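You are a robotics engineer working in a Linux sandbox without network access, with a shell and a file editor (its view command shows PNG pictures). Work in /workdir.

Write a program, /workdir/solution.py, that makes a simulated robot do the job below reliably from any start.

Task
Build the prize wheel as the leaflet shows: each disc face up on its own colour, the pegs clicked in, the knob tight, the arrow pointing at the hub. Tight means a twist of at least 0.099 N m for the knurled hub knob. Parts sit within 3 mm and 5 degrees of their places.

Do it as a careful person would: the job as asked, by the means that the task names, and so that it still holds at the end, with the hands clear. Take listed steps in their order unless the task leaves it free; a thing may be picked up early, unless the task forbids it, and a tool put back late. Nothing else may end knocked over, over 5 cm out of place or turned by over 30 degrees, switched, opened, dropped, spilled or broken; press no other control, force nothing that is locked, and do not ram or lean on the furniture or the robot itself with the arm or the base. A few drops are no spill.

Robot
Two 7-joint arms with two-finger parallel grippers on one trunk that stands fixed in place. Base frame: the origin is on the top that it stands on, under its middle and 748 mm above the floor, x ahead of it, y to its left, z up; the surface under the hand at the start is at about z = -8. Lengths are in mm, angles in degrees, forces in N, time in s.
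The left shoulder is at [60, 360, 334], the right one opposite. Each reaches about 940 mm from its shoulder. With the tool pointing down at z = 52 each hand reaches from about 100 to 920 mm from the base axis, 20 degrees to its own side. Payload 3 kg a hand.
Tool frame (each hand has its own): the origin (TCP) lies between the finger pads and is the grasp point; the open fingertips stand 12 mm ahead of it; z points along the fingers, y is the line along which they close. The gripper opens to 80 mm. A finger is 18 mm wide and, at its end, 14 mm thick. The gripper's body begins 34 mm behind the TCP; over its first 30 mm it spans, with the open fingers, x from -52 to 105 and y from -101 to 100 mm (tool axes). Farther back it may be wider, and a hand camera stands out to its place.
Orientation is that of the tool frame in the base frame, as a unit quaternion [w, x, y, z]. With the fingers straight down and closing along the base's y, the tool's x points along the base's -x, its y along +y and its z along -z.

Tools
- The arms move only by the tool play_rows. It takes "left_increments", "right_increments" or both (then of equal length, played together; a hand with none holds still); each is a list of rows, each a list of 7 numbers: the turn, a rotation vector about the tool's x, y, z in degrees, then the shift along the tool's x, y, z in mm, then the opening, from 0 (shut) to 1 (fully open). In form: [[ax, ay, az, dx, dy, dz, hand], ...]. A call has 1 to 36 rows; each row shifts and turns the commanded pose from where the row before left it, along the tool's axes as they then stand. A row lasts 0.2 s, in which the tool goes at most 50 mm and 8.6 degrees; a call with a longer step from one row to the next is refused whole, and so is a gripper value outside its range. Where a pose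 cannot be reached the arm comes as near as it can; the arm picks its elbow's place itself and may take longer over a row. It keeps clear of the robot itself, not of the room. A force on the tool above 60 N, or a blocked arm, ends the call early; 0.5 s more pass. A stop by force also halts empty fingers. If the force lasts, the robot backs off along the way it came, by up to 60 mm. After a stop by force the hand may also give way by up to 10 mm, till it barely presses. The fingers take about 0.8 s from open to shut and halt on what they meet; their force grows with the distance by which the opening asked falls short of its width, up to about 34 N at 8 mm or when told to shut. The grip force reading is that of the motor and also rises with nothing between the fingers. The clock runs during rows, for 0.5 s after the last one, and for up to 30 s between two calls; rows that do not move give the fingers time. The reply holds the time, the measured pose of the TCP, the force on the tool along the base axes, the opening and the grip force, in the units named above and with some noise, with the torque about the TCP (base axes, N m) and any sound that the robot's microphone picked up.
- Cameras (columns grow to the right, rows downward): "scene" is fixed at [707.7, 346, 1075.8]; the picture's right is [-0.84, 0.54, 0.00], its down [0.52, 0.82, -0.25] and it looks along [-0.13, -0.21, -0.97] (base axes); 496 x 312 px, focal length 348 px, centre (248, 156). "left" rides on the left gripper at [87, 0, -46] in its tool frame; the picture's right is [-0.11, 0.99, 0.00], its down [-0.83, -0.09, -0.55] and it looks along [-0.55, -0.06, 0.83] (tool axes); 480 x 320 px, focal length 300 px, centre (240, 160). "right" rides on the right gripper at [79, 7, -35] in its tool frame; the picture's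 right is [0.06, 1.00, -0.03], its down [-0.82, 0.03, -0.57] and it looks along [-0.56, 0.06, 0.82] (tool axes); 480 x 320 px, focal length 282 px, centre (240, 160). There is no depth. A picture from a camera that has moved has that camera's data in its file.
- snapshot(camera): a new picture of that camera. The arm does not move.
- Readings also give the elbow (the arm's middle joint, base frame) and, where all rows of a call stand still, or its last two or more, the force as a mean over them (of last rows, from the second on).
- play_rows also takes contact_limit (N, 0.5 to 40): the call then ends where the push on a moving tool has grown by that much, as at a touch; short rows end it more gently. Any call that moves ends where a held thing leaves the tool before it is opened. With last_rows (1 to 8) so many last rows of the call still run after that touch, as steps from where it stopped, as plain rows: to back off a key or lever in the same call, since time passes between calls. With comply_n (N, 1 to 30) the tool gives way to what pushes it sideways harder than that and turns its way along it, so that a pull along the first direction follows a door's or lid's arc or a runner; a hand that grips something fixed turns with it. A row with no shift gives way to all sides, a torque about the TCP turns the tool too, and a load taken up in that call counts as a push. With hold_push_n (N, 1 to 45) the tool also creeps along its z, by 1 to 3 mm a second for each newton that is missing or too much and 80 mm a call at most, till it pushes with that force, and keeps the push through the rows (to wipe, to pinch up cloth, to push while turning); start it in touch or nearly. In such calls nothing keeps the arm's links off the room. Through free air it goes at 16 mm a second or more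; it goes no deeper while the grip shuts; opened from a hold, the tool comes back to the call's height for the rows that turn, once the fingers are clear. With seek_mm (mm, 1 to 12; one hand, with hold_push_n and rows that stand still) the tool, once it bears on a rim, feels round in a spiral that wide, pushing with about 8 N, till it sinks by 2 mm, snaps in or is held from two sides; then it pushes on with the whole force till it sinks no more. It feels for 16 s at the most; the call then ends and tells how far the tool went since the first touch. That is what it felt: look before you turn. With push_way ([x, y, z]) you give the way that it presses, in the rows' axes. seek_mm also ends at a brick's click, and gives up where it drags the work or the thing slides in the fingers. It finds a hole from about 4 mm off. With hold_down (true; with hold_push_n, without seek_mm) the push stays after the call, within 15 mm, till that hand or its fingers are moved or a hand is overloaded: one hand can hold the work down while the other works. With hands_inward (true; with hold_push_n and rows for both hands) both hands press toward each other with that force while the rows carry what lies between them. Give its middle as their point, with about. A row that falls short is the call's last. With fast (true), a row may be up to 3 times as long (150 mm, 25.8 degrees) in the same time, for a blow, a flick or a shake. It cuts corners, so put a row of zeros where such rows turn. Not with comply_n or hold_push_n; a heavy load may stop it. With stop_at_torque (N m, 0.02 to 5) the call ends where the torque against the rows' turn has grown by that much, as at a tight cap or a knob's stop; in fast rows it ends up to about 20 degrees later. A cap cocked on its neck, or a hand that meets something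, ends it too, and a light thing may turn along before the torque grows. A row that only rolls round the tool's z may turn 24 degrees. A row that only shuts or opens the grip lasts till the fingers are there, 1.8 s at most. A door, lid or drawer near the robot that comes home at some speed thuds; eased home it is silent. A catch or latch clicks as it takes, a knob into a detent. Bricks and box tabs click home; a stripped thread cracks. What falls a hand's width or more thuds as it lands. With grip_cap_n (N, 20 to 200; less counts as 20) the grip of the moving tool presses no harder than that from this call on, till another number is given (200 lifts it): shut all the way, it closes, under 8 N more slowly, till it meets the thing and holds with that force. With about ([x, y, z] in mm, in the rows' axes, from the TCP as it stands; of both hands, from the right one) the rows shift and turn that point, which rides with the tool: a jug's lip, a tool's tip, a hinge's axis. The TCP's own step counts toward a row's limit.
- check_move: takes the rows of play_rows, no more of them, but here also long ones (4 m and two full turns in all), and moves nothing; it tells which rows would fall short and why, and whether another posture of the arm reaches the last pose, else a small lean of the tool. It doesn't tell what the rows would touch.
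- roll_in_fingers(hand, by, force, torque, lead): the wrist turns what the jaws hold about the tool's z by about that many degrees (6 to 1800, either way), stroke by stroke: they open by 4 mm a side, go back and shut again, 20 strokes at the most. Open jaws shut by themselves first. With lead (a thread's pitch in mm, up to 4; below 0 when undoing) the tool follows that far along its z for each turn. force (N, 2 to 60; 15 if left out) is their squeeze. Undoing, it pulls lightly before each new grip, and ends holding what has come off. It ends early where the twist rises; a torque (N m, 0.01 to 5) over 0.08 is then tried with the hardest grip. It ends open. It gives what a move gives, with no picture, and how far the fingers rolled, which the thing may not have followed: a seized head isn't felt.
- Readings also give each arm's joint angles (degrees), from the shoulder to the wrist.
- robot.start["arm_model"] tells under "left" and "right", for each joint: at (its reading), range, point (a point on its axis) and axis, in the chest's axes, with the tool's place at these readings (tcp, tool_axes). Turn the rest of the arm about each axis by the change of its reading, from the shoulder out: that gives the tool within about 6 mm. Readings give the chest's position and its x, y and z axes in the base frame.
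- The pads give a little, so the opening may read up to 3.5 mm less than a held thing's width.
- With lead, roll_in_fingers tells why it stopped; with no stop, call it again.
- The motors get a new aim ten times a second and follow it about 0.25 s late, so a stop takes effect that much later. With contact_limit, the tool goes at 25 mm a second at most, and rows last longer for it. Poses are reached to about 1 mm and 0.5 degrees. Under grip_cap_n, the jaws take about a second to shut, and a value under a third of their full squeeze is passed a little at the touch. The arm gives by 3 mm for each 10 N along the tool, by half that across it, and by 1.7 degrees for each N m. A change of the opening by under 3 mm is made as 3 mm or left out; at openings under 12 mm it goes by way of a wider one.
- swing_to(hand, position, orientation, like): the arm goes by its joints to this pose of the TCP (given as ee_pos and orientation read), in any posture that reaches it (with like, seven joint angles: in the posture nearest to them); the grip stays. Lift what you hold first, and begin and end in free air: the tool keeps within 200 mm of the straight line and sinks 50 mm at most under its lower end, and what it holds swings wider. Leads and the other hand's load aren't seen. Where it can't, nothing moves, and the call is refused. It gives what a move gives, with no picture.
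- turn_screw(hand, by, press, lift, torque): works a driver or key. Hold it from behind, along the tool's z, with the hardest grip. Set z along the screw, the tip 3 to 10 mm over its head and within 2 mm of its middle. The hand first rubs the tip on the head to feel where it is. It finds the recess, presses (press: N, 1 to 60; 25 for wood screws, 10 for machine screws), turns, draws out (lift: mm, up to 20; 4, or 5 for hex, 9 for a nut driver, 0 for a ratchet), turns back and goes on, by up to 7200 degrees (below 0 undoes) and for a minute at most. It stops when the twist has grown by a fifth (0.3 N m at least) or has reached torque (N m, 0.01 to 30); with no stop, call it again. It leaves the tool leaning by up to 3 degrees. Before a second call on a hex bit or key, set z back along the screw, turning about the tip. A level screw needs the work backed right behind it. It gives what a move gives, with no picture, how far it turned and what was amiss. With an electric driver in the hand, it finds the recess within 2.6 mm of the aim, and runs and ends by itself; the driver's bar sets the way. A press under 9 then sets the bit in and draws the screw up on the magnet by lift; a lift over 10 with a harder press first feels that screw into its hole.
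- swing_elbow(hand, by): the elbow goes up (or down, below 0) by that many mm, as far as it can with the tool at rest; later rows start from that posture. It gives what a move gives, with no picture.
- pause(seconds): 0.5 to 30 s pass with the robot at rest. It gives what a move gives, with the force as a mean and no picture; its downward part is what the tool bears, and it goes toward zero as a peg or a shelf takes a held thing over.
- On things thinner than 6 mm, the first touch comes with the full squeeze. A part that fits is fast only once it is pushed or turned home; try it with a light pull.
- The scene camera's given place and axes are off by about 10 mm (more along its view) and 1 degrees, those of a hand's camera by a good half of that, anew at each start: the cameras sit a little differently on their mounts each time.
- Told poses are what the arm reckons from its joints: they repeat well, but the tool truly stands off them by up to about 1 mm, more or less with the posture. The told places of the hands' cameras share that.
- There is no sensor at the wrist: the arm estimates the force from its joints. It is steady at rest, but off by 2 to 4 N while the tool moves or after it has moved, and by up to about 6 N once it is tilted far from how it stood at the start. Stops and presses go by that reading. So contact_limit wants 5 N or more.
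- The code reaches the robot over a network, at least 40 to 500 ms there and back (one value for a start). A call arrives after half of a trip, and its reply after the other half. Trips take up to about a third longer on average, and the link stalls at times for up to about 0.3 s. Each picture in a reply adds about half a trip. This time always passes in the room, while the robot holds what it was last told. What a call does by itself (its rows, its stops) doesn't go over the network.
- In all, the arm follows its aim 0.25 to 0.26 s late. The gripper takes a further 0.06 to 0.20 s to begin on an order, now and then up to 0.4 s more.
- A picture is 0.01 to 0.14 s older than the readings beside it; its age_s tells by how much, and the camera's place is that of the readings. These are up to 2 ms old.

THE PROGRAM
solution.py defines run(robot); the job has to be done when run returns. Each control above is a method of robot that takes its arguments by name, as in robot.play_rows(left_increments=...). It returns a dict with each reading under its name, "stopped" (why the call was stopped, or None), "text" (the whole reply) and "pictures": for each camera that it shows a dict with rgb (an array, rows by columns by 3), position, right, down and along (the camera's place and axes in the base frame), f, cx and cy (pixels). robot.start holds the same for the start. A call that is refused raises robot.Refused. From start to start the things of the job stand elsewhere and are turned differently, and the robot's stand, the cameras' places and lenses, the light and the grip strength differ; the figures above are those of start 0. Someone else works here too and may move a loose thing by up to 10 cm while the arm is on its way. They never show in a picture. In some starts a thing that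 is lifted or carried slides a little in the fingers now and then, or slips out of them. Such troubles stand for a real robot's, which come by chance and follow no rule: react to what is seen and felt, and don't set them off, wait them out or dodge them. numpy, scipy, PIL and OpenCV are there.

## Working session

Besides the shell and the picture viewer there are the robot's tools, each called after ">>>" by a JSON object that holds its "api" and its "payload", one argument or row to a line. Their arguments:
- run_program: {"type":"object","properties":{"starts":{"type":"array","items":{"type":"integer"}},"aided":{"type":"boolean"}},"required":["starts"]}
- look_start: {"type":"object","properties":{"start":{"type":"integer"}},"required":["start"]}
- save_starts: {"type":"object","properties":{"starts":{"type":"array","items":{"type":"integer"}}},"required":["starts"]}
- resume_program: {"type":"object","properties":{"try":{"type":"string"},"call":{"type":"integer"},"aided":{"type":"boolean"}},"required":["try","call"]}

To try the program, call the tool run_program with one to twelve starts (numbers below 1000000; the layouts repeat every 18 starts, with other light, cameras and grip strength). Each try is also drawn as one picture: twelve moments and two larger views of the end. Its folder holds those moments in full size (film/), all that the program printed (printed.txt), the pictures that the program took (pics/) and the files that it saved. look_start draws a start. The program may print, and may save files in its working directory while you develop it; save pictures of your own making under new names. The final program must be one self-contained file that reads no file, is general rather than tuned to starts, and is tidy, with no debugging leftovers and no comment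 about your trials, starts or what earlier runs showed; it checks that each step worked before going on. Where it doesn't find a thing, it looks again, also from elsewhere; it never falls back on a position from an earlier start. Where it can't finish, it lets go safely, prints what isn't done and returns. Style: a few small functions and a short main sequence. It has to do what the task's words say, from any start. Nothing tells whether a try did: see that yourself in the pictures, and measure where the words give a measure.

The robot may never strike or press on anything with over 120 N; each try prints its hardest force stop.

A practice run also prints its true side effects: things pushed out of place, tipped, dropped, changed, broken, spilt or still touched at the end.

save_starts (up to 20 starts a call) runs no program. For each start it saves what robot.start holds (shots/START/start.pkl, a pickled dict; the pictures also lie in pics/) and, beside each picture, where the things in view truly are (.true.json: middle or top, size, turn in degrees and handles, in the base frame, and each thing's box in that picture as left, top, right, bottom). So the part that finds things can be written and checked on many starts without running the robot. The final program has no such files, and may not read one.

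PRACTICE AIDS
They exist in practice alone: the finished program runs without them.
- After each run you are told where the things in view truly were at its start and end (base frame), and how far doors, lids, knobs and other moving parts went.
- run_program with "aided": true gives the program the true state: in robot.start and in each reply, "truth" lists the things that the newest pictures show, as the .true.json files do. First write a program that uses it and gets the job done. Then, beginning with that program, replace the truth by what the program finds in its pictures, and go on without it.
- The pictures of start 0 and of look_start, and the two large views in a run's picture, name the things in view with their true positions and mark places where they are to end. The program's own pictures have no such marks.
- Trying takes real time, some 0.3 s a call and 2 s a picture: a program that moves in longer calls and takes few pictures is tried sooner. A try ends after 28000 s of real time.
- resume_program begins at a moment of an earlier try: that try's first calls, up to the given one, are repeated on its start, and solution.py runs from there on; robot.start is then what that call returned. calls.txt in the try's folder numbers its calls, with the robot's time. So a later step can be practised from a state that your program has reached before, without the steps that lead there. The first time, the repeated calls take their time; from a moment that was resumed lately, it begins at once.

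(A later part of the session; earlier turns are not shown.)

```bash
cd /workdir && cat src/h_steps.py
```

```text
# ---------------------------------------------------------------- getting to know the bench

def best(found, part):
    expect(found and found[0][0] > part.sure, f"the {part.name} is not to be seen")
    return found[0][1]


def circle_wheel(bench, hand, target):
    ways = (300, 35, -70), (165, 25, -10), (215, 10, 60), (205, 42, 140)
    return [bench.look(hand, target, distance, slant, yaw - 40 * (hand is bench.left)) for distance, slant, yaw in ways]


def measure_wheel(bench):
    """The wheel tells the kit's size, the table's height and how the right camera sits."""
    hand = bench.right
    view = bench.look(hand, (500, -240, 0), 400, 0)
    places = [place for xy in itertools.product((430, 530), (-300, -200))
              for place in along_sight(view, np.r_[xy, 5.], range(-48, 49, 16))]
    wheel = best(hunt(resting(WHEEL, 1, places), [view], 70, 5, (9, 9, 9, 0, 0, 3)), WHEEL)
    views = [view] + circle_wheel(bench, hand, (*wheel.place[:2], 25))
    wheel = calibrate(wheel, views, 20, 5)
    bench.size, bench.table = wheel.size, wheel.place[2] - 20.2 * wheel.size
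    bench.loose.append(wheel)
    views += bench.scan(FRONT_RIGHT, (BEARING, KNOB, POST))
    guesses = [Thing(BOARD, shift(wheel.place[:2], bench.table) @ turn(Z * yaw) @ shift(45 * bench.size * X), bench.size)
               for yaw in range(-25, 26)]
    bench.find_board("right board", views, guesses, 4)


def find_stand(bench, hand):
    """Find the stand, its spindle and its socket for the post."""
    view = bench.look(hand, (500, 60, bench.table), 400, 0)
    stand = best(hunt(resting(STAND, bench.size, [(480, 60, bench.table)]), [view], 180, 5, (5, 5, 0, 0, 0, 3)), STAND)
    corners = [fit(stand.fitting(MORTISE, pose @ shift(CORNER, 0) @ turn(225 * Z)), [view], (1, 1, 0)) for pose in spun(90)]
    index = np.argmax([certainty(corner, [view]) for corner in corners])
    stand.pose = stand.pose @ spun(90)[index]
    bench.fixed.update(stand=stand, spindle=stand.fitting(SPINDLE, np.eye(4)), mortise=corners[index])


def stand_from_afar(bench):
    """Where the fixed camera sees the stand's middle, if it does."""
    picture = bench.robot.snapshot(camera="scene")["pictures"]["scene"]
    view = View(picture, camera_pose(picture), Lens(), [])
    found = hunt(bench.fixed["stand"].twisted(range(-45, 45, 3)), [view], 160, 5, (5, 5, 0, 0, 0, 3))
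    return found[0][1].place[:2] if found and found[0][0] > .6 * STAND.sure else np.full(2, np.nan)


def view_fixture(bench, hand, name):
    """Look closely at the spindle or the post's socket; gives the views."""
    for _ in range(2):
        if name in bench.fixed:
            views = bench.look_round(hand, bench.fixed[name].at([0, 0, 35]), 200)
            for _, guess in search([bench.fixed[name]], views, 30, 1.5)[:1]:
                seen = fit(guess, views, FLAT if guess.part is MORTISE else FLAT[:2])
                if support(seen, views) > seen.part.sure:
                    bench.fixed[name] = seen
                    return views
        find_stand(bench, hand)
    raise Mishap(f"the {name} is not to be seen")


def survey_left(bench):
    """Learn how the left camera sits, and find what lies on its side."""
    wheel = bench.fixed["wheel"]
    views = circle_wheel(bench, bench.left, wheel.at([0, 0, 10]))
    bench.fixed["wheel"] = wheel = calibrate(wheel, views, 0, 0)
    bench.hues = field_hues(wheel, views)
    views = bench.scan(BACK_LEFT, (DISC, ARROW)) + bench.scan(FRONT_LEFT[::-1], (DISC, ARROW, PEG))
    board = Thing(BOARD, shift(540, 350, bench.table), bench.size)
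    board.load = tuple(board.fitting(HOLDER, shift(x, y, 12)) for x in (65, 115) for y in (-90, -40, 10))
    bench.find_board("left board", views, board.twisted(range(-24, 25, 2)), 120)


def view_wheel(bench, hand):
    """Find the mounted wheel anew, as it turns freely; gives the views."""
    wheel = bench.fixed["wheel"]
    views = [bench.look(hand, wheel.at([0, 0, 5]), 260, 24, yaw) for yaw in (-60, 60)]
    for reach in 6, 110:
        for _, guess in search(wheel.twisted(range(-30, 30, 3)), views, reach, 3)[:1]:
            seen = fit(guess, views, FLAT)
            if support(seen, views) > WHEEL.sure:
                bench.move_stand(seen.place[:2])
                yaws = range(-40, 41, 2)
                scores = [support(stand, views, blur=2) for stand in bench.fixed["stand"].twisted(yaws)]
                bench.move_stand(seen.place[:2], yaws[np.argmax(scores)])
                bench.fixed["wheel"] = seen
                return views
    raise Mishap("the wheel is not to be seen on its stand")


def take_stock(bench, hand):
    """Note how the wheel is turned and what sits on it; gives the views."""
    views = view_wheel(bench, hand)
    wheel = bench.fixed["wheel"]
    hues = field_hues(wheel, views)
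    wheel.pose = wheel.pose @ spun(60)[np.argmin([np.nansum(abs(wrapped(np.roll(hues, -k) - bench.hues))) for k in range(6)])]
    bench.filled[DISC] = [k for k in bench.filled[DISC] if hand.held or emblem(wheel.fitting(DISC, SEATS[DISC][k]), views) > EMBLEM]
    bench.filled[PEG] = [k for k in bench.filled[PEG] if not mouth_shade(wheel.fitting(PEG, SEATS[PEG][k]), views) < DARK]
    wheel.load = wheel.fitting(KNOB, KNOB_SEAT), *(wheel.fitting(part, SEATS[part][k]) for part in SEATS for k in bench.filled[part])
    return views


# ---------------------------------------------------------------- the leaflet's steps

def bearing_is_on(bench):
    if not bench.things():
        measure_wheel(bench)
    views = view_fixture(bench, bench.right, "spindle")
    bench.scene_error = stand_from_afar(bench) - bench.fixed["spindle"].place[:2]
    return sits(bench.fixed["spindle"].fitting(BEARING, shift(0, 0, 1.2)), views)


def mount_bearing(bench):
    """The bearing slides the last bit by itself, as the spindle would meet the palm."""
    hand = take(bench, BEARING)
    tip = hover(bench, hand, bench.fixed["spindle"], [shift(0, 0, 57) @ pose for pose in spun(15)], 25)
    seat(hand, raised(tip, -40), 40, 12)


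def wheel_is_on(bench):
    if "wheel" in bench.fixed:
        view_wheel(bench, bench.right)
        survey_left(bench)
    return "wheel" in bench.fixed


def mount_wheel(bench):
    """The wheel blocks the hand's camera, so the fixed one has to tell whether the stand was moved meanwhile."""
    hand, spindle = take(bench, WHEEL), bench.fixed["spindle"]
    goal = hover(bench, hand, spindle, [shift(0, 0, 21.3) @ pose for pose in spun(15)], 65)
    seen = stand_from_afar(bench) - bench.scene_error
    if np.linalg.norm(seen - spindle.place[:2]) > 5:
        bench.move_stand(seen)
        raise Mishap("the stand is no longer where it was")
    wheel = hand.held.after(goal)
    seat(hand, goal, 45 * bench.size, 15)
    bench.fixed["wheel"] = wheel


def knob_is_tight(bench):
    views = view_wheel(bench, bench.right)
    wheel = bench.fixed["wheel"]
    knobs = [wheel.fitting(KNOB, raised(KNOB_SEAT, height)) for height in (0, 4, 8)]
    wheel.load = knobs[:1] if support(best_fit(knobs, views, (1, 1, 1)), views) > .7 * KNOB.sure else []
    return bench.tight and wheel.load


def screw_knob(bench):
    """A knob that already sits on the spindle is turned on from there; one that doesn't catch the thread is taken off again."""
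    hand, wheel = bench.right, bench.fixed["wheel"]
    if wheel.load and not holder(bench):
        grips, hand.opening = [wheel.frame(raised(KNOB_SEAT @ grip, 6)) for grip in KNOB.grips], 45
        grip = grips[bench.choose(hand, grips)]
        bench.travel(hand, raised(grip, 30))
        lower(hand, raised(grip, 6), 6)
    else:
        hand = take(bench, KNOB)
        lower(hand, hover(bench, hand, wheel, [KNOB_SEAT @ pose for pose in spun(15)], 25), 10)
    hand.held, stop = None, None
    for _ in range(3):
        stop = stop or hand.call("roll_in_fingers", hand=hand.side, by=1800, lead=1.25, torque=.16)["stopped"]
    bench.tight = "twist" in (stop or "")
    if not stop:
        hand.call("roll_in_fingers", hand=hand.side, by=-720, lead=-1.25)
        if hand.width < KNOB.width * bench.size + 3:
            hand.grip(Thing(KNOB, hand.pose @ inverse(KNOB.grips[0]), bench.size))
            raise Slip("the knob does not catch the thread")
    let_go(hand)
    expect(bench.tight, "the knob does not get tight")


def discs_are_in(bench):
    take_stock(bench, bench.left)
    return len(bench.filled[DISC]) == 6


def field_for(bench, disc, empty):
    """The field of the disc's colour; the other discs help to tell near colours apart."""
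    others = sorted((thing for thing in bench.loose if thing.part is DISC), key=lambda thing: -thing.score)
    misfit = np.array([wrapped(thing.hue - bench.hues[empty]) ** 2 for thing in [disc, *others][:len(empty)]])
    misfit[1:] = np.fmin(misfit[1:], 200)
    return empty[linear_sum_assignment(misfit)[1][0]]


def place_disc(bench):
    """A disc that stops high is taken again a quarter turn round, which centres it over its ring."""
    empty = [k for k in range(6) if k not in bench.filled[DISC]]
    hand = take(bench, DISC, len(empty))
    field = field_for(bench, hand.held, empty)
    for play in 1, 1.5, 2:
        goal = hover(bench, hand, bench.fixed["wheel"], [SEATS[DISC][field] @ pose for pose in spun(15)], 25)
        disc, height = hand.held.after(goal), lower(hand, goal, 4)
        let_go(hand)
        if height < play:
            return bench.filled[DISC].append(field)
        grips = [disc.frame(grip) for grip in from_above(17.5) if abs(disc.frame(grip)[:3, 1] @ goal[:3, 1]) < .3]
        grasp(hand, disc, grips[bench.choose(hand, grips)], 18)
    raise Mishap("the disc does not sink into its ring")


def pegs_are_in(bench):
    """A peg that stands in a socket without having clicked is taken out again."""
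    views = take_stock(bench, bench.busy)
    for peg in [bench.fixed["wheel"].fitting(PEG, SEATS[PEG][k]) for k in range(6) if k not in bench.filled[PEG]]:
        if mouth_shade(peg, views) > LIGHT and not holder(bench) and not bench.distrust(peg):
            closer = bench.look_round(bench.busy, peg.place)
            peg = bench.level_or_leaning(fit(peg.after(shift(4 * Z)), closer, (1, 1, 3)), closer)
            if certainty(peg, closer) > PEG.sure and has_its_colour(peg, closer):
                pick(bench, peg, closer)
    return len(bench.filled[PEG]) == 6


def press_head(hand, peg):
    """Click in with the shut fingers a peg that only went part of the way."""
    hand.open(0)
    height = lower(hand, raised(hand.pose, peg.at([0, 0, 17])[2] + FINGERTIP - hand.pose[2, 3]), 8)
    expect(height > -4, "the peg fell out of its socket")
    hand.click()
    hand.move(raised(hand.pose, 30))
    expect("snap" in hand.heard or height < 0, "the peg did not click in")


def place_peg(bench):
    hand = take(bench, PEG)
    wheel, hand.heard = bench.fixed["wheel"], ""
    socket = min(set(range(6)) - set(bench.filled[PEG]), key=lambda k: wheel.frame(SEATS[PEG][k])[1, 3])
    for offset in (0, 0), (1.7, 0), (-1.7, 0), (0, 1.4), (0, -1.4), (3, 0), (-3, 0):
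        goal = hover(bench, hand, wheel, [SEATS[PEG][socket] @ pose for pose in spun(180)], 24) @ shift(offset, 0)
        touch = lower(hand, goal, 10)
        hand.click()
        if "snap" in hand.heard or hand.short_of(goal) < touch - 3.2:
            break
    else:
        raise Mishap("the peg does not go into its socket")
    let_go(hand, 40)
    if "snap" not in hand.heard:
        press_head(hand, wheel.fitting(PEG, SEATS[PEG][socket]))
    bench.filled[PEG].append(socket)


def post_stands(bench):
    view_wheel(bench, bench.right)
    views = view_fixture(bench, bench.right, "mortise")
    mortise = bench.fixed["mortise"]
    mortise.pose = shift(mortise.place) @ turn(Z * bearing_of(bench.fixed["wheel"].place - mortise.place))
    post = mortise.fitting(POST, POST_SEAT)
    bench.fixed.pop("post", None)
    if sits(post, views):
        bench.fixed["post"] = post
    return "post" in bench.fixed


def set_post(bench):
    hand = take(bench, POST)
    seat(hand, hover(bench, hand, bench.fixed["mortise"], [POST_SEAT @ pose for pose in spun(90)], 45), 12, 5)
    bench.fixed["post"] = bench.fixed["mortise"].fitting(POST, POST_SEAT)


def arrow_points(bench):
    """Whether the arrow sits on the post and points at the hub; one that sits amiss is taken off again."""
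    post = bench.fixed["post"]
    aim = post.fitting(ARROW, ARROW_SEAT)
    views = bench.look_round(bench.left, aim.place)
    arrow = best_fit(aim.twisted(range(-10, 11, 5)), views, (2, 2, 3, 2, 2, 6))
    if holder(bench) or certainty(arrow, views) < ARROW.sure:
        bench.fixed["post"] = fit(post, views, (1, 1))
        expect(sits(post, views) or post_stands(bench), "the post no longer stands")
        return False
    if abs(bearing_of(arrow.local(bench.fixed["wheel"].place))) < 3.5 and abs(arrow.place[2] - aim.place[2]) < 2.8:
        bench.fixed["arrow"] = arrow
        return True
    pick(bench, arrow, views)
    return False


def fit_arrow(bench):
    post = bench.fixed["post"]
    hand = take(bench, ARROW, aim=post.frame(ARROW_SEAT))
    seat(hand, hover(bench, hand, post, [ARROW_SEAT], 40), 14, 5)


STEPS = [(BEARING, bearing_is_on, mount_bearing), (WHEEL, wheel_is_on, mount_wheel), (KNOB, knob_is_tight, screw_knob),
         (DISC, discs_are_in, place_disc), (PEG, pegs_are_in, place_peg), (DISC, discs_are_in, place_disc),
         (POST, post_stands, set_post), (ARROW, arrow_points, fit_arrow), (DISC, discs_are_in, place_disc), (PEG, pegs_are_in, place_peg)]


def recover(bench, take_anew):
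    """Draw back after a mishap, and remember what not to try again and where to look for the part."""
    bench.failed += bench.chosen
    with contextlib.suppress(Mishap):
        bench.busy.move(bench.busy.pose @ shift(-30 * Z))
        if take_anew and holder(bench):
            lay_down(bench, holder(bench))
    if not holder(bench):
        bench.troubles.append(bench.busy.pose[:2, 3])
        bench.doubt = bench.troubles[-1] if bench.doubt is None else bench.doubt


def carry_out(bench, part, is_done, work):
    mishaps = 0
    for _ in range(25):
        bench.chosen = []
        try:
            if is_done(bench):
                return True
            work(bench)
            bench.failed, bench.troubles, mishaps = [], [], 0
        except Mishap as mishap:
            print("Mishap:", mishap)
            mishaps += 1
            recover(bench, isinstance(mishap, Slip) or mishaps % 2 == 0 and part is not WHEEL)
            if mishaps > 7:
                break
    return False


def run(robot):
    bench = Bench(robot)
    for index, step in enumerate(STEPS):
        if not carry_out(bench, *step):
            print("Not done:", ", ".join(part.name for part, _, _ in STEPS[index:]))
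            break
    for hand in bench.hands:
        with contextlib.suppress(Mishap):
            if hand.held:
                lay_down(bench, hand)
            bench.park(hand)
```

>>> {"api": "run_program", "payload": {
  "starts": [49,50,51,52,53,56,57,58],
  "aided": true
}}

```text
start 49: the program ran to its end; ended at 1346 s after 560 calls; force stops 0; side effects: none; picture: runs/033_start49/film.png
truly, at the start (base frame, mm): prize wheel stand middle [486.0, 77.0, 28.0], turned 76.0 degrees; nylon bearing middle [672.0, -53.0, -3.0], turned 29.0 degrees; six-colour prize wheel middle [462.0, -256.0, 20.0], turned -28.0 degrees; red prize disc middle [393.0, 282.0, 10.0], turned -140.0 degrees; yellow prize disc middle [478.0, 466.0, 10.0], turned 22.0 degrees; green prize disc middle [406.0, 370.0, 10.0], turned 70.0 degrees; orange prize disc middle [388.0, 447.0, 10.0], turned 62.0 degrees; blue prize disc middle [511.0, 287.0, 10.0], turned -126.0 degrees; purple prize disc middle [480.0, 396.0, 10.0], turned -76.0 degrees; pointer post middle [624.0, -325.0, 39.0], turned -90.0 degrees; arrow pointer middle [636.0, 535.0, -3.0], turned -25.0 degrees; rim peg middle [591.0, 344.0, 19.0], turned 151.0 degrees; rim peg middle [575.0, 394.0, 19.0], turned 149.0 degrees; rim peg middle [665.0, 161.0, -3.0], turned -38.0 degrees; rim peg middle [631.0, 339.0, 9.0], turned 45.0 degrees; rim peg middle [706.0, 358.0, -3.0], turned -61.0 degrees
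truly, at the end (base frame, mm): prize wheel stand middle [504.0, 76.0, 28.0], turned 74.0 degrees; six-colour prize wheel middle [504.0, 76.0, 39.0], turned 104.0 degrees; red prize disc middle [393.0, 282.0, 10.0], turned -140.0 degrees; yellow prize disc middle [478.0, 466.0, 10.0], turned 22.0 degrees; green prize disc middle [406.0, 370.0, 10.0], turned 70.0 degrees; orange prize disc middle [388.0, 447.0, 10.0], turned 62.0 degrees; blue prize disc middle [511.0, 287.0, 10.0], turned -126.0 degrees; purple prize disc middle [480.0, 396.0, 10.0], turned -76.0 degrees; pointer post middle [624.0, -326.0, 39.0], turned -90.0 degrees; arrow pointer middle [636.0, 535.0, -3.0], turned -25.0 degrees; rim peg middle [665.0, 161.0, -3.0], turned -38.0 degrees; rim peg middle [631.0, 339.0, 9.0], turned 45.0 degrees; rim peg middle [706.0, 358.0, -3.0], turned -61.0 degrees; knurled hub knob middle [484.0, 102.0, 44.0], turned 19.0 degrees; red station plug middle [488.0, 527.0, -3.0], turned 86.0 degrees; yellow station plug middle [481.0, 564.0, -3.0], turned 89.0 degrees
Mishap: the knob was dropped on purpose
Mishap: the knob does not get tight
Mishap: the knob is no longer where it was
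Mishap: no knob is to be seen
Mishap: no knob is to be seen
Mishap: the knob slipped out of the fingers
Mishap: the fingers shut without the knob
Mishap: no knob is to be seen
Not done: knob, disc, peg, disc, post, arrow, disc, peg
end 1346.2 calls 560 pics 226

start 50: the program ran to its end; ended at 2810 s after 1398 calls; force stops 0; side effects: none; picture: runs/033_start50/film.png
truly, at the start (base frame, mm): prize wheel stand middle [488.0, 36.0, 37.0], turned 79.0 degrees; nylon bearing middle [628.0, -220.0, 18.0], turned -22.0 degrees; six-colour prize wheel middle [477.0, -269.0, 30.0], turned -10.0 degrees; red prize disc middle [539.0, 280.0, 19.0], turned 40.0 degrees; yellow prize disc middle [437.0, 217.0, 19.0], turned -123.0 degrees; blue prize disc middle [546.0, 438.0, 14.0], turned -139.0 degrees; purple prize disc middle [499.0, 219.0, 19.0], turned -99.0 degrees; pointer post middle [628.0, -365.0, 48.0], turned -54.0 degrees; arrow pointer middle [692.0, 408.0, 18.0], turned -106.0 degrees; rim peg middle [592.0, 234.0, 18.0], turned 139.0 degrees; rim peg middle [622.0, 273.0, 29.0], turned -162.0 degrees; rim peg middle [617.0, 302.0, 29.0], turned 45.0 degrees; rim peg middle [699.0, 180.0, 18.0], turned 101.0 degrees; rim peg middle [722.0, 266.0, 18.0], turned -65.0 degrees; rim peg middle [656.0, 333.0, 18.0], turned 81.0 degrees; knurled hub knob middle [643.0, -293.0, 20.0], turned 171.0 degrees
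truly, at the end (base frame, mm): prize wheel stand middle [474.0, 28.0, 37.0], turned 79.0 degrees; six-colour prize wheel middle [474.0, 28.0, 48.0], turned 76.0 degrees; red prize disc middle [490.0, 89.0, 46.0], turned 67.0 degrees; yellow prize disc middle [429.0, 72.0, 46.0], turned -99.0 degrees; green prize disc middle [414.0, 11.0, 46.0], turned 124.0 degrees; orange prize disc middle [459.0, -33.0, 46.0], turned -75.0 degrees; blue prize disc middle [520.0, -16.0, 46.0], turned 89.0 degrees; purple prize disc middle [535.0, 45.0, 46.0], turned -125.0 degrees; pointer post middle [398.0, 142.0, 55.0], turned 34.0 degrees; arrow pointer middle [404.0, 134.0, 84.0], turned 125.0 degrees; rim peg middle [449.0, 117.0, 56.0], turned -149.0 degrees; rim peg middle [500.0, -61.0, 56.0], turned 124.0 degrees; rim peg middle [410.0, -38.0, 56.0], turned -28.0 degrees; rim peg middle [539.0, 95.0, 56.0], turned 121.0 degrees; rim peg middle [385.0, 51.0, 56.0], turned -120.0 degrees; rim peg middle [564.0, 5.0, 56.0], turned 91.0 degrees
Mishap: the knob was dropped on purpose
Mishap: the knob is no longer where it was
Mishap: the knob is no longer where it was
Mishap: the disc was dropped on purpose
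Mishap: no disc is to be seen
Mishap: the fingers met something beside the disc
Mishap: the fingers met something beside the disc
Mishap: no disc is to be seen
Mishap: no disc is to be seen
Mishap: no disc is to be seen
Mishap: the fingers shut without the disc
Mishap: left unclicked on purpose
Mishap: the wheel is no longer where it was
Mishap: the peg was dropped on purpose
Mishap: the post was dropped on purpose
Mishap: the arrow was dropped on purpose
end 2809.4 calls 1398 pics 417

start 51: the program ran to its end; ended at 1319 s after 594 calls; force stops 0; side effects: none; picture: runs/033_start51/film.png
truly, at the start (base frame, mm): prize wheel stand middle [479.0, 70.0, 35.0], turned 83.0 degrees; nylon bearing middle [645.0, -116.0, 16.0], turned 87.0 degrees; six-colour prize wheel middle [460.0, -197.0, 28.0], turned -31.0 degrees; red prize disc middle [405.0, 410.0, 17.0], turned 9.0 degrees; yellow prize disc middle [489.0, 241.0, 17.0], turned -76.0 degrees; green prize disc middle [394.0, 334.0, 17.0], turned -151.0 degrees; orange prize disc middle [398.0, 497.0, 5.0], turned -41.0 degrees; blue prize disc middle [514.0, 321.0, 17.0], turned 112.0 degrees; purple prize disc middle [515.0, 448.0, 17.0], turned -33.0 degrees; pointer post middle [622.0, -280.0, 47.0], turned 19.0 degrees; arrow pointer middle [618.0, 539.0, 4.0], turned -119.0 degrees; rim peg middle [538.0, 246.0, 16.0], turned -176.0 degrees; rim peg middle [654.0, 282.0, 16.0], turned 124.0 degrees; rim peg middle [587.0, 357.0, 27.0], turned -35.0 degrees; rim peg middle [667.0, 194.0, 4.0], turned 175.0 degrees; rim peg middle [694.0, 312.0, 16.0], turned -46.0 degrees
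truly, at the end (base frame, mm): prize wheel stand middle [481.0, 71.0, 35.0], turned 83.0 degrees; six-colour prize wheel middle [480.0, 71.0, 47.0], turned 53.0 degrees; red prize disc middle [405.0, 410.0, 17.0], turned 9.0 degrees; yellow prize disc middle [489.0, 241.0, 17.0], turned -76.0 degrees; green prize disc middle [394.0, 334.0, 17.0], turned -151.0 degrees; orange prize disc middle [398.0, 497.0, 5.0], turned -41.0 degrees; blue prize disc middle [514.0, 321.0, 17.0], turned 112.0 degrees; purple prize disc middle [515.0, 448.0, 17.0], turned -33.0 degrees; pointer post middle [622.0, -280.0, 47.0], turned 19.0 degrees; arrow pointer middle [618.0, 539.0, 4.0], turned -119.0 degrees; rim peg middle [538.0, 246.0, 16.0], turned -176.0 degrees; rim peg middle [654.0, 282.0, 16.0], turned 124.0 degrees; rim peg middle [667.0, 194.0, 4.0], turned 175.0 degrees; rim peg middle [694.0, 312.0, 16.0], turned -46.0 degrees; rim peg middle [646.0, 332.0, 16.0], turned 39.0 degrees; knurled hub knob middle [481.0, 112.0, 49.0], turned 165.0 degrees
Mishap: the knob was dropped on purpose
Mishap: the knob does not get tight
Mishap: no knob is to be seen
Mishap: no knob is to be seen
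Mishap: no knob is to be seen
Mishap: no knob is to be seen
Mishap: the fingers met something beside the knob
Mishap: no knob is to be seen
Not done: knob, disc, peg, disc, post, arrow, disc, peg
end 1318.8 calls 594 pics 245

start 52: the program ran to its end; ended at 3065 s after 1185 calls; force stops 1, the hardest at 60 N; side effects: none; picture: runs/033_start52/film.png
truly, at the start (base frame, mm): prize wheel stand middle [486.0, 58.0, 33.0], turned 100.0 degrees; nylon bearing middle [651.0, -159.0, 13.0], turned 12.0 degrees; six-colour prize wheel middle [500.0, -235.0, 25.0], turned -36.0 degrees; red prize disc middle [426.0, 430.0, 15.0], turned 29.0 degrees; yellow prize disc middle [476.0, 328.0, 15.0], turned 49.0 degrees; green prize disc middle [390.0, 247.0, 15.0], turned -94.0 degrees; orange prize disc middle [273.0, 434.0, 2.0], turned -78.0 degrees; blue prize disc middle [349.0, 397.0, 15.0], turned 94.0 degrees; purple prize disc middle [462.0, 247.0, 15.0], turned 82.0 degrees; pointer post middle [672.0, -312.0, 45.0], turned 144.0 degrees; arrow pointer middle [501.0, 570.0, 1.0], turned 3.0 degrees; rim peg middle [526.0, 240.0, 13.0], turned 124.0 degrees; rim peg middle [612.0, 306.0, 13.0], turned -132.0 degrees; rim peg middle [559.0, 419.0, 13.0], turned 89.0 degrees; rim peg middle [628.0, 224.0, 0.0], turned -83.0 degrees; rim peg middle [650.0, 347.0, 13.0], turned 86.0 degrees
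truly, at the end (base frame, mm): prize wheel stand middle [482.0, 55.0, 33.0], turned 97.0 degrees; six-colour prize wheel middle [482.0, 55.0, 45.0], turned 50.0 degrees; red prize disc middle [526.0, 105.0, 43.0], turned -19.0 degrees; green prize disc middle [417.0, 67.0, 43.0], turned 105.0 degrees; orange prize disc middle [440.0, 4.0, 43.0], turned 166.0 degrees; blue prize disc middle [505.0, -9.0, 43.0], turned 69.0 degrees; purple prize disc middle [548.0, 43.0, 43.0], turned 92.0 degrees; pointer post middle [502.0, 24.0, 49.0], turned 170.0 degrees; arrow pointer middle [501.0, 570.0, 1.0], turned 3.0 degrees; rim peg middle [556.0, -9.0, 54.0], turned -146.0 degrees; rim peg middle [574.0, 87.0, 54.0], turned 20.0 degrees; rim peg middle [465.0, -41.0, 54.0], turned -175.0 degrees; rim peg middle [500.0, 150.0, 54.0], turned -177.0 degrees; knurled hub knob middle [482.0, 55.0, 74.0], turned -56.0 degrees; blue station plug middle [505.0, -438.0, 0.0], turned -83.0 degrees; green station plug middle [501.0, -403.0, 0.0], turned -83.0 degrees
Mishap: the knob was dropped on purpose
Mishap: the knob does not get tight
Mishap: the fingers shut without the knob
Mishap: the knob does not catch the thread
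Mishap: the fingers met something beside the disc
Mishap: the disc was dropped on purpose
Mishap: left unclicked on purpose
Mishap: the peg was dropped on purpose
Mishap: the post was dropped on purpose
Mishap: no post is to be seen
Mishap: no post is to be seen
end 3065.0 calls 1185 pics 296

start 53: the program ran to its end; ended at 2133 s after 1024 calls; force stops 0; side effects: none; picture: runs/033_start53/film.png
truly, at the start (base frame, mm): prize wheel stand middle [492.0, 57.0, 37.0], turned -93.0 degrees; nylon bearing middle [663.0, -116.0, 18.0], turned -73.0 degrees; six-colour prize wheel middle [467.0, -217.0, 29.0], turned -14.0 degrees; red prize disc middle [425.0, 341.0, 19.0], turned -29.0 degrees; yellow prize disc middle [506.0, 396.0, 19.0], turned 6.0 degrees; green prize disc middle [384.0, 280.0, 7.0], turned 105.0 degrees; orange prize disc middle [420.0, 475.0, 7.0], turned -32.0 degrees; blue prize disc middle [482.0, 249.0, 19.0], turned 158.0 degrees; purple prize disc middle [550.0, 353.0, 19.0], turned 6.0 degrees; pointer post middle [613.0, -274.0, 48.0], turned -140.0 degrees; arrow pointer middle [650.0, 435.0, 18.0], turned 38.0 degrees; rim peg middle [667.0, 255.0, 18.0], turned 44.0 degrees; rim peg middle [633.0, 291.0, 18.0], turned 117.0 degrees; rim peg middle [621.0, 369.0, 28.0], turned 40.0 degrees; rim peg middle [677.0, 156.0, 6.0], turned 104.0 degrees; rim peg middle [703.0, 293.0, 18.0], turned 154.0 degrees
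truly, at the end (base frame, mm): prize wheel stand middle [491.0, 57.0, 37.0], turned -101.0 degrees; six-colour prize wheel middle [491.0, 57.0, 48.0], turned 48.0 degrees; red prize disc middle [533.0, 103.0, 46.0], turned 7.0 degrees; yellow prize disc middle [471.0, 116.0, 46.0], turned -38.0 degrees; green prize disc middle [429.0, 70.0, 46.0], turned -102.0 degrees; orange prize disc middle [448.0, 10.0, 46.0], turned 29.0 degrees; blue prize disc middle [510.0, -3.0, 46.0], turned 69.0 degrees; purple prize disc middle [552.0, 43.0, 46.0], turned 9.0 degrees; pointer post middle [568.0, -55.0, 55.0], turned 36.0 degrees; arrow pointer middle [563.0, -48.0, 83.0], turned -54.0 degrees; rim peg middle [471.0, -33.0, 56.0], turned -180.0 degrees; rim peg middle [579.0, 85.0, 57.0], turned 110.0 degrees; rim peg middle [403.0, 29.0, 56.0], turned 59.0 degrees; rim peg middle [422.0, 119.0, 56.0], turned -136.0 degrees; rim peg middle [559.0, -5.0, 56.0], turned -148.0 degrees; knurled hub knob middle [491.0, 57.0, 75.0], turned -26.0 degrees
Mishap: the knob was dropped on purpose
Mishap: the disc was dropped on purpose
Mishap: left unclicked on purpose
Mishap: the peg was dropped on purpose
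Mishap: the post was dropped on purpose
Mishap: the arrow was dropped on purpose
end 2132.4 calls 1024 pics 265

start 56: the program ran to its end; ended at 1361 s after 630 calls; force stops 0; side effects: none; picture: runs/033_start56/film.png
truly, at the start (base frame, mm): prize wheel stand middle [533.0, 2.0, 31.0], turned 97.0 degrees; nylon bearing middle [657.0, -224.0, 12.0], turned -118.0 degrees; six-colour prize wheel middle [514.0, -281.0, 23.0], turned 115.0 degrees; red prize disc middle [351.0, 353.0, 1.0], turned 68.0 degrees; yellow prize disc middle [520.0, 224.0, 13.0], turned 90.0 degrees; green prize disc middle [413.0, 192.0, 13.0], turned -165.0 degrees; orange prize disc middle [355.0, 428.0, 1.0], turned -140.0 degrees; blue prize disc middle [491.0, 304.0, 13.0], turned 126.0 degrees; purple prize disc middle [541.0, 416.0, 13.0], turned 144.0 degrees; pointer post middle [655.0, -391.0, 42.0], turned 1.0 degrees; arrow pointer middle [664.0, 393.0, 12.0], turned -28.0 degrees; rim peg middle [581.0, 220.0, 12.0], turned 170.0 degrees; rim peg middle [639.0, 284.0, 12.0], turned 125.0 degrees; rim peg middle [624.0, 310.0, 24.0], turned 90.0 degrees; rim peg middle [685.0, 229.0, 12.0], turned 47.0 degrees; rim peg middle [681.0, 272.0, 22.0], turned -175.0 degrees
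truly, at the end (base frame, mm): prize wheel stand middle [578.0, -126.0, 38.0], turned 73.0 degrees; six-colour prize wheel middle [578.0, -126.0, 49.0], turned -163.0 degrees; red prize disc middle [518.0, -143.0, 48.0], turned -156.0 degrees; yellow prize disc middle [564.0, -187.0, 50.0], turned -104.0 degrees; green prize disc middle [624.0, -169.0, 49.0], turned 167.0 degrees; orange prize disc middle [638.0, -108.0, 45.0], turned -139.0 degrees; blue prize disc middle [593.0, -64.0, 43.0], turned 68.0 degrees; purple prize disc middle [532.0, -82.0, 45.0], turned 161.0 degrees; pointer post middle [655.0, -391.0, 42.0], turned 1.0 degrees; arrow pointer middle [664.0, 393.0, 12.0], turned -28.0 degrees; rim peg middle [580.0, 219.0, 12.0], turned -146.0 degrees; rim peg middle [515.0, -192.0, 62.0], turned 126.0 degrees; rim peg middle [624.0, 310.0, 24.0], turned 90.0 degrees; rim peg middle [605.0, -215.0, 66.0], turned 150.0 degrees; rim peg middle [681.0, 272.0, 22.0], turned -175.0 degrees; rim peg middle [656.0, 328.0, 12.0], turned 135.0 degrees
Mishap: the knob was dropped on purpose
Mishap: the knob is no longer where it was
Mishap: a place is out of reach
Mishap: the knob is no longer where it was
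Mishap: a place is out of reach
Mishap: the disc was dropped on purpose
Mishap: the disc does not sink into its ring
Mishap: left unclicked on purpose
Mishap: the wheel is no longer where it was
Mishap: the wheel is not to be seen on its stand
Mishap: the wheel is not to be seen on its stand
Mishap: the wheel is not to be seen on its stand
Mishap: the wheel is not to be seen on its stand
Mishap: the wheel is not to be seen on its stand
Mishap: the wheel is not to be seen on its stand
Not done: peg, disc, post, arrow, disc, peg
end 1360.8 calls 630 pics 166

start 57: the program ran to its end; ended at 1586 s after 676 calls; force stops 0; side effects: none; picture: runs/033_start57/film.png
truly, at the start (base frame, mm): prize wheel stand middle [500.0, 110.0, 31.0], turned 77.0 degrees; nylon bearing middle [671.0, -122.0, 2.0], turned 36.0 degrees; six-colour prize wheel middle [451.0, -210.0, 24.0], turned 2.0 degrees; red prize disc middle [342.0, 401.0, 3.0], turned 144.0 degrees; yellow prize disc middle [563.0, 450.0, 15.0], turned 156.0 degrees; green prize disc middle [412.0, 312.0, 15.0], turned 33.0 degrees; orange prize disc middle [328.0, 488.0, 3.0], turned -111.0 degrees; blue prize disc middle [519.0, 504.0, 15.0], turned 3.0 degrees; purple prize disc middle [486.0, 296.0, 15.0], turned 7.0 degrees; pointer post middle [606.0, -282.0, 42.0], turned 9.0 degrees; arrow pointer middle [690.0, 432.0, 13.0], turned 27.0 degrees; rim peg middle [581.0, 259.0, 2.0], turned -83.0 degrees; rim peg middle [586.0, 350.0, 23.0], turned 2.0 degrees; rim peg middle [617.0, 404.0, 13.0], turned 57.0 degrees; rim peg middle [615.0, 251.0, 2.0], turned -120.0 degrees; rim peg middle [664.0, 304.0, 13.0], turned 97.0 degrees
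truly, at the end (base frame, mm): prize wheel stand middle [500.0, 110.0, 31.0], turned 77.0 degrees; six-colour prize wheel middle [500.0, 110.0, 42.0], turned 77.0 degrees; red prize disc middle [342.0, 401.0, 3.0], turned 144.0 degrees; yellow prize disc middle [563.0, 450.0, 15.0], turned 156.0 degrees; green prize disc middle [412.0, 312.0, 15.0], turned 33.0 degrees; blue prize disc middle [519.0, 504.0, 15.0], turned 3.0 degrees; purple prize disc middle [486.0, 296.0, 15.0], turned 7.0 degrees; pointer post middle [606.0, -282.0, 42.0], turned 9.0 degrees; arrow pointer middle [690.0, 432.0, 13.0], turned 27.0 degrees; rim peg middle [664.0, 304.0, 13.0], turned 97.0 degrees; knurled hub knob middle [488.0, 137.0, 48.0], turned 160.0 degrees; blue station plug middle [450.0, -396.0, 1.0], turned -90.0 degrees; green station plug middle [451.0, -361.0, 1.0], turned -90.0 degrees; red station plug middle [408.0, 544.0, 2.0], turned -81.0 degrees; yellow station plug middle [441.0, 609.0, 1.0], turned 73.0 degrees; purple station plug middle [454.0, 659.0, 2.0], turned 50.0 degrees
Mishap: the knob was dropped on purpose
Mishap: the knob does not get tight
Mishap: no knob is to be seen
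Mishap: no knob is to be seen
Mishap: no knob is to be seen
Mishap: no knob is to be seen
Mishap: no knob is to be seen
Mishap: no knob is to be seen
Not done: knob, disc, peg, disc, post, arrow, disc, peg
end 1586.4 calls 676 pics 288

start 58: the program ran to its end; ended at 1399 s after 626 calls; force stops 0; side effects: none; picture: runs/033_start58/film.png
truly, at the start (base frame, mm): prize wheel stand middle [498.0, 38.0, 33.0], turned 79.0 degrees; nylon bearing middle [661.0, -171.0, 13.0], turned 28.0 degrees; six-colour prize wheel middle [469.0, -257.0, 26.0], turned -49.0 degrees; red prize disc middle [340.0, 359.0, 2.0], turned 21.0 degrees; yellow prize disc middle [468.0, 446.0, 15.0], turned 68.0 degrees; green prize disc middle [479.0, 245.0, 15.0], turned 25.0 degrees; orange prize disc middle [335.0, 442.0, 2.0], turned -119.0 degrees; blue prize disc middle [403.0, 294.0, 15.0], turned 72.0 degrees; purple prize disc middle [521.0, 352.0, 15.0], turned -121.0 degrees; pointer post middle [635.0, -344.0, 45.0], turned 85.0 degrees; arrow pointer middle [557.0, 510.0, 1.0], turned -167.0 degrees; rim peg middle [573.0, 256.0, 13.0], turned 67.0 degrees; rim peg middle [616.0, 292.0, 13.0], turned -123.0 degrees; rim peg middle [597.0, 386.0, 13.0], turned 66.0 degrees; rim peg middle [682.0, 242.0, 13.0], turned -126.0 degrees; rim peg middle [695.0, 328.0, 13.0], turned -98.0 degrees
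truly, at the end (base frame, mm): prize wheel stand middle [576.0, -54.0, 40.0], turned 57.0 degrees; six-colour prize wheel middle [576.0, -53.0, 52.0], turned -92.0 degrees; red prize disc middle [573.0, -119.0, 52.0], turned -62.0 degrees; yellow prize disc middle [632.0, -88.0, 51.0], turned -44.0 degrees; green prize disc middle [634.0, -22.0, 48.0], turned 18.0 degrees; orange prize disc middle [578.0, 13.0, 46.0], turned -116.0 degrees; blue prize disc middle [520.0, -18.0, 47.0], turned -137.0 degrees; purple prize disc middle [517.0, -84.0, 50.0], turned -141.0 degrees; pointer post middle [635.0, -344.0, 45.0], turned 85.0 degrees; arrow pointer middle [557.0, 510.0, 1.0], turned -167.0 degrees; rim peg middle [461.0, 79.0, 12.0], turned 165.0 degrees; rim peg middle [610.0, -172.0, 32.0], turned -6.0 degrees; rim peg middle [524.0, -135.0, 64.0], turned 132.0 degrees; rim peg middle [682.0, 242.0, 13.0], turned -126.0 degrees; rim peg middle [695.0, 328.0, 13.0], turned -98.0 degrees; rim peg middle [676.0, 366.0, 13.0], turned 164.0 degrees
Mishap: the spindle is no longer where it was
Mishap: the knob is no longer where it was
Mishap: the knob slipped out of the fingers
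Mishap: the disc was dropped on purpose
Mishap: the fingers met something beside the disc
Mishap: left unclicked on purpose
Mishap: the wheel is no longer where it was
Mishap: the wheel is not to be seen on its stand
Mishap: the wheel is not to be seen on its stand
Mishap: the wheel is no longer where it was
Mishap: the wheel is not to be seen on its stand
Mishap: the wheel is not to be seen on its stand
Mishap: the wheel is not to be seen on its stand
Not done: peg, disc, post, arrow, disc, peg
end 1398.9 calls 626 pics 169
```

```bash
cd /workdir && cat lg.sh key.sh; echo; W=190 ./key.sh 033_start56 FAULT | head -60
```

```text
#!/bin/bash
# lg.sh run from to [exclude]
grep -v "${4:-TRAVEL\|close_in\|PIC}" runs/$1/log.txt | awk -v a=$2 -v b=$3 '{if ($1 ~ /^[0-9]+$/) c=$1} c>=a && c<=b' | sed 's/, / /g; s/  */ /g' | cut -c1-${W:-190}
#!/bin/bash
# key.sh run marker [pattern]
sed -n "/$2/,\$p" runs/$1/log.txt | grep "${3:-INSPECT\|BEST\|PRINT\|LOWER\|HOVER\|heard\|PICK}" | sed 's/, / /g; s/  */ /g; s/\[ /[/g; s/ \]/]/g; s/guess \[[^]]*\]//' | cut -c1-${W:-150}

 227 493.3 LOWER 5.1 off [0.6 -0.4]
 249 675.5 INSPECT  0.63 -> disc [491.2 304.2 6.7] tilt 0 ERR [0.2 0.2 1.1] true tilt 0 blue p c 0.57
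 249 675.5 BEST_GRIP [491.2 304.2 24.] x [-1. 0. -0.] open 57 crowd 0.2 z [0. -0. -1.]
 257 688.9 PICK held [-0.2 0. 17.] [-0.1 -179.8 -0.4]
 259 692.2 HOVER goal [528.5 65.6 50.5] x [-0.7 0.7 -0.] crowd 2.8 held [-0.2 0. 17.] disc [529. 65. 59.2] tilt 0 ERR [0. 0. 0.6] true tilt 0 blue p
 263 698.6 LOWER -0.7 off [0.7 -0.]
 273 715.2 INSPECT  0.63 -> disc [413.7 191.6 6.7] tilt 0 ERR [0.7 -0.4 1.1] true tilt 0 green c 0.53
 273 715.2 BEST_GRIP [413.7 191.6 24.] x [-1. -0. -0.] open 57 crowd 0.2 z [0. 0. -1.]
 281 728.7 PICK held [0. 0. 17.4] [0.5 -179.9 -0.2]
 283 732.1 HOVER goal [588.6 -25.4 50.9] x [-1. 0.2 -0.] crowd 1.9 held [0. 0. 17.4] disc [587.3 -26.8 58.6] tilt 0 ERR [0.3 -0.8 1.] true tilt 0 green 
 287 738.5 LOWER -0.3 off [-0.3 -0.2]
 299 758.3 INSPECT  0.63 -> disc [355.7 428. -5.3] tilt 0 ERR [0.7 -0. 1.1] true tilt 0 orange c 0.52
 299 758.3 BEST_GRIP [355.7 428. 13.4] x [-1. -0. 0.2] open 57 crowd 0.2 z [-0.2 -0. -1.]
 307 772.1 PICK held [-3.9 0. 18.5] [0.1 168.2 -0.3]
 309 776.1 HOVER goal [584.2 37.8 52.4] x [-0.9 -0.3 0.2] crowd 2.0 held [-3.9 0. 18.5] disc [584.1 36.3 58.2] tilt 0 ERR [0.1 0.3 0.6] true tilt 0 orange
 313 782.6 LOWER -0.4 off [0.1 -0.3]
 323 800.1 INSPECT  0.57 -> disc [541.2 415.9 6.7] tilt 0 ERR [0.2 -0.1 1.1] true tilt 0 purple c 0.55
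 323 800.1 BEST_GRIP [541.2 415.9 24.] x [-0.5 0.9 -0.] open 57 crowd 0.1 z [0. -0. -1.]
 331 814.1 PICK held [-0.1 0. 17.6] [89.6 155.8 0.2]
 334 820.5 PRINT Mishap: the disc was dropped on purpose
 349 850.2 INSPECT  0.75 -> disc [527.3 339.3 6.7] tilt 0 ERR [0.3 -0.7 1.1] true tilt 0 purple c 0.58
 349 850.2 BEST_GRIP [527.3 339.3 24.] x [-0.9 0.5 -0.] open 57 crowd 0.1 z [0. -0. -1.]
 357 864.8 PICK held [0.1 0. 17.] [-46.3 -173.9 0.5]
 359 868.2 HOVER goal [475. 30. 50.5] x [-0.6 0.8 -0.] crowd 2.8 held [0.1 0. 17.] disc [475.2 29.4 57.3] tilt 0 ERR [0.2 0.4 0.7] true tilt 0 purple
 363 874.5 LOWER -0.2 off [0.1 -0.1]
 373 892.3 INSPECT  0.56 -> disc [351.4 352.8 -5.3] tilt 0 ERR [0.4 -0.2 1.1] true tilt 0 red pr c 0.54
 373 892.3 BEST_GRIP [351.4 352.8 14.9] x [-0.9 -0. 0.4] open 57 crowd 0.3 z [-0.4 -0. -0.9]
 381 906.5 PICK held [-8.3 0. 18.3] [0.3 155.9 0.2]
 383 912.1 HOVER goal [478.7 -32.4 53.5] x [0.8 -0.4 0.4] crowd 1.5 held [-8.3 0. 18.3] disc [479.5 -33.3 58.8] tilt 0 ERR [-0.5 -0.3 1.2] true tilt 0 red pr
 387 918.5 LOWER -0.4 off [0.3 -0.9]
 397 937.7 INSPECT  0.55 -> disc [520.1 223.2 6.7] tilt 0 ERR [0.1 -0.8 1.1] true tilt 0 yellow c 0.48
 397 937.7 BEST_GRIP [520.1 223.2 24.] x [-0.7 -0.7 -0.] open 57 crowd 0.2 z [0. 0. -1.]
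 405 950.9 PICK held [-0.3 0. 18.1] [68.3 -166.4 0.4]
 407 954.5 HOVER goal [536.2 -60.8 51.6] x [-0.3 0.9 -0.] crowd 2.3 held [-0.3 0. 18.1] disc [536.3 -61.8 56.7] tilt 0 ERR [0.3 0.2 1.1] true tilt 0 yellow
 411 960.6 LOWER 1.5 off [0.7 0.5]
 421 979.4 HOVER goal [536.3 -61.7 50.7] x [-0.3 0.9 0.] crowd 3.2 held [0.3 0. 17.2] disc [536.2 -61.7 58.7] tilt 0 ERR [0.2 0.2 1.1] true tilt 0 yellow
 425 985.3 LOWER 3.3 off [0.7 0.6]
 435 1004.1 HOVER goal [537.5 -60.7 51.3] x [-0.4 0.9 0.] crowd 5.7 held [-0.3 0. 17.8] disc [536.2 -61.5 57.8] tilt 0 ERR [-0.8 1.5 1.2] true tilt 0 yellow
 439 1010.1 LOWER 3.2 off [-0.1 0.9]
 447 1025.2 PRINT Mishap: the disc does not sink into its ring
 454 1038.4 HOVER goal [538.4 -60.3 50.6] x [1. 0.1 0.] crowd 11.6 held [-0.3 0. 17.1] disc [538.2 -62.1 58.5] tilt 0 ERR [1.2 -0.1 0.9] true tilt 0 yellow
 458 1044.6 LOWER 0.3 off [0.5 -0.]
 474 1072.9 INSPECT  0.36 -> peg [639.3 285.1 12.6] tilt 90 ERR [-0.7 0.1 0.6] true tilt 90 rim pe c 0.30
 474 1072.9 BEST_GRIP [650.5 281.8 20.4] x [-1. 0.3 -0.] open 17 crowd 0.8 z [0. -0. -1.]
 474 1072.9 BEST_GRIP [650.5 281.8 20.4] x [-1. 0.3 -0.] open 17 crowd 0.8 z [0. -0. -1.]
 482 1086.4 PICK held [12. 0. 7.3] [-0.1 -90.1 0.1]
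 490 1103.8 INSPECT  1.00 -> peg [568. 298. 12.6] tilt 90 ERR [0. 0. 0.6] true tilt 90 rim pe c 0.32
 490 1103.8 BEST_GRIP [560.5 298. 20.4] x [-1. -0. -0.] open 22 crowd 0.6 z [0. 0. -1.]
 498 1116.5 PICK held [-7.4 0. 8.5] [-0.2 -90. -0.2]
 510 1140.2 HOVER goal [493.2 -80.3 67.1] x [-0.4 -0.9 -0.] crowd 0.2 held [0.1 0. 16.4] peg [493.3 -81.5 74.7] tilt 0 ERR [0.3 -0.5 -0.3] true tilt 0 rim pe
 514 1146.5 LOWER 4.1 off [1. -0.]
 522 1154.9 r click.move 1 [493.3 -79.8 63.7] F [-0.6 -5.0 33.9] w 10.5 q [-13 134 13 22 -43] {'heard': 'snap'}
 538 1184.0 INSPECT  0.35 -> peg [685.5 229.7 12.6] tilt 90 ERR [0.5 -0.3 0.6] true tilt 90 rim pe c 0.31
 538 1184.0 BEST_GRIP [693. 229.3 20.4] x [1. -0.1 -0.] open 22 crowd 0.9 z [-0. 0. -1.]
 546 1199.2 PICK held [-7.9 0. 8.6] [0.3 -90.1 -0.1]
 560 1225.6 HOVER goal [585.1 -70.2 66.8] x [0.6 -0.8 -0.] crowd 16.7 held [0.1 0. 16.1] peg [585.6 -70.5 74.4] tilt 0 ERR [-0.4 -0.5 -0.6] true tilt 0 rim pe
 564 1232.0 LOWER 4.4 off [0.6 0.2]
 572 1241.2 PRINT Mishap: left unclicked on purpose
 584 1266.8 BEST_GRIP [583.5 -70.4 64.8] x [-0.2 -1. -0.] open 26 crowd 6.0 z [0. 0. -1.]
 592 1279.6 PICK held [0.1 0. 12.9] [166.3 -68.6 -0.1]
```

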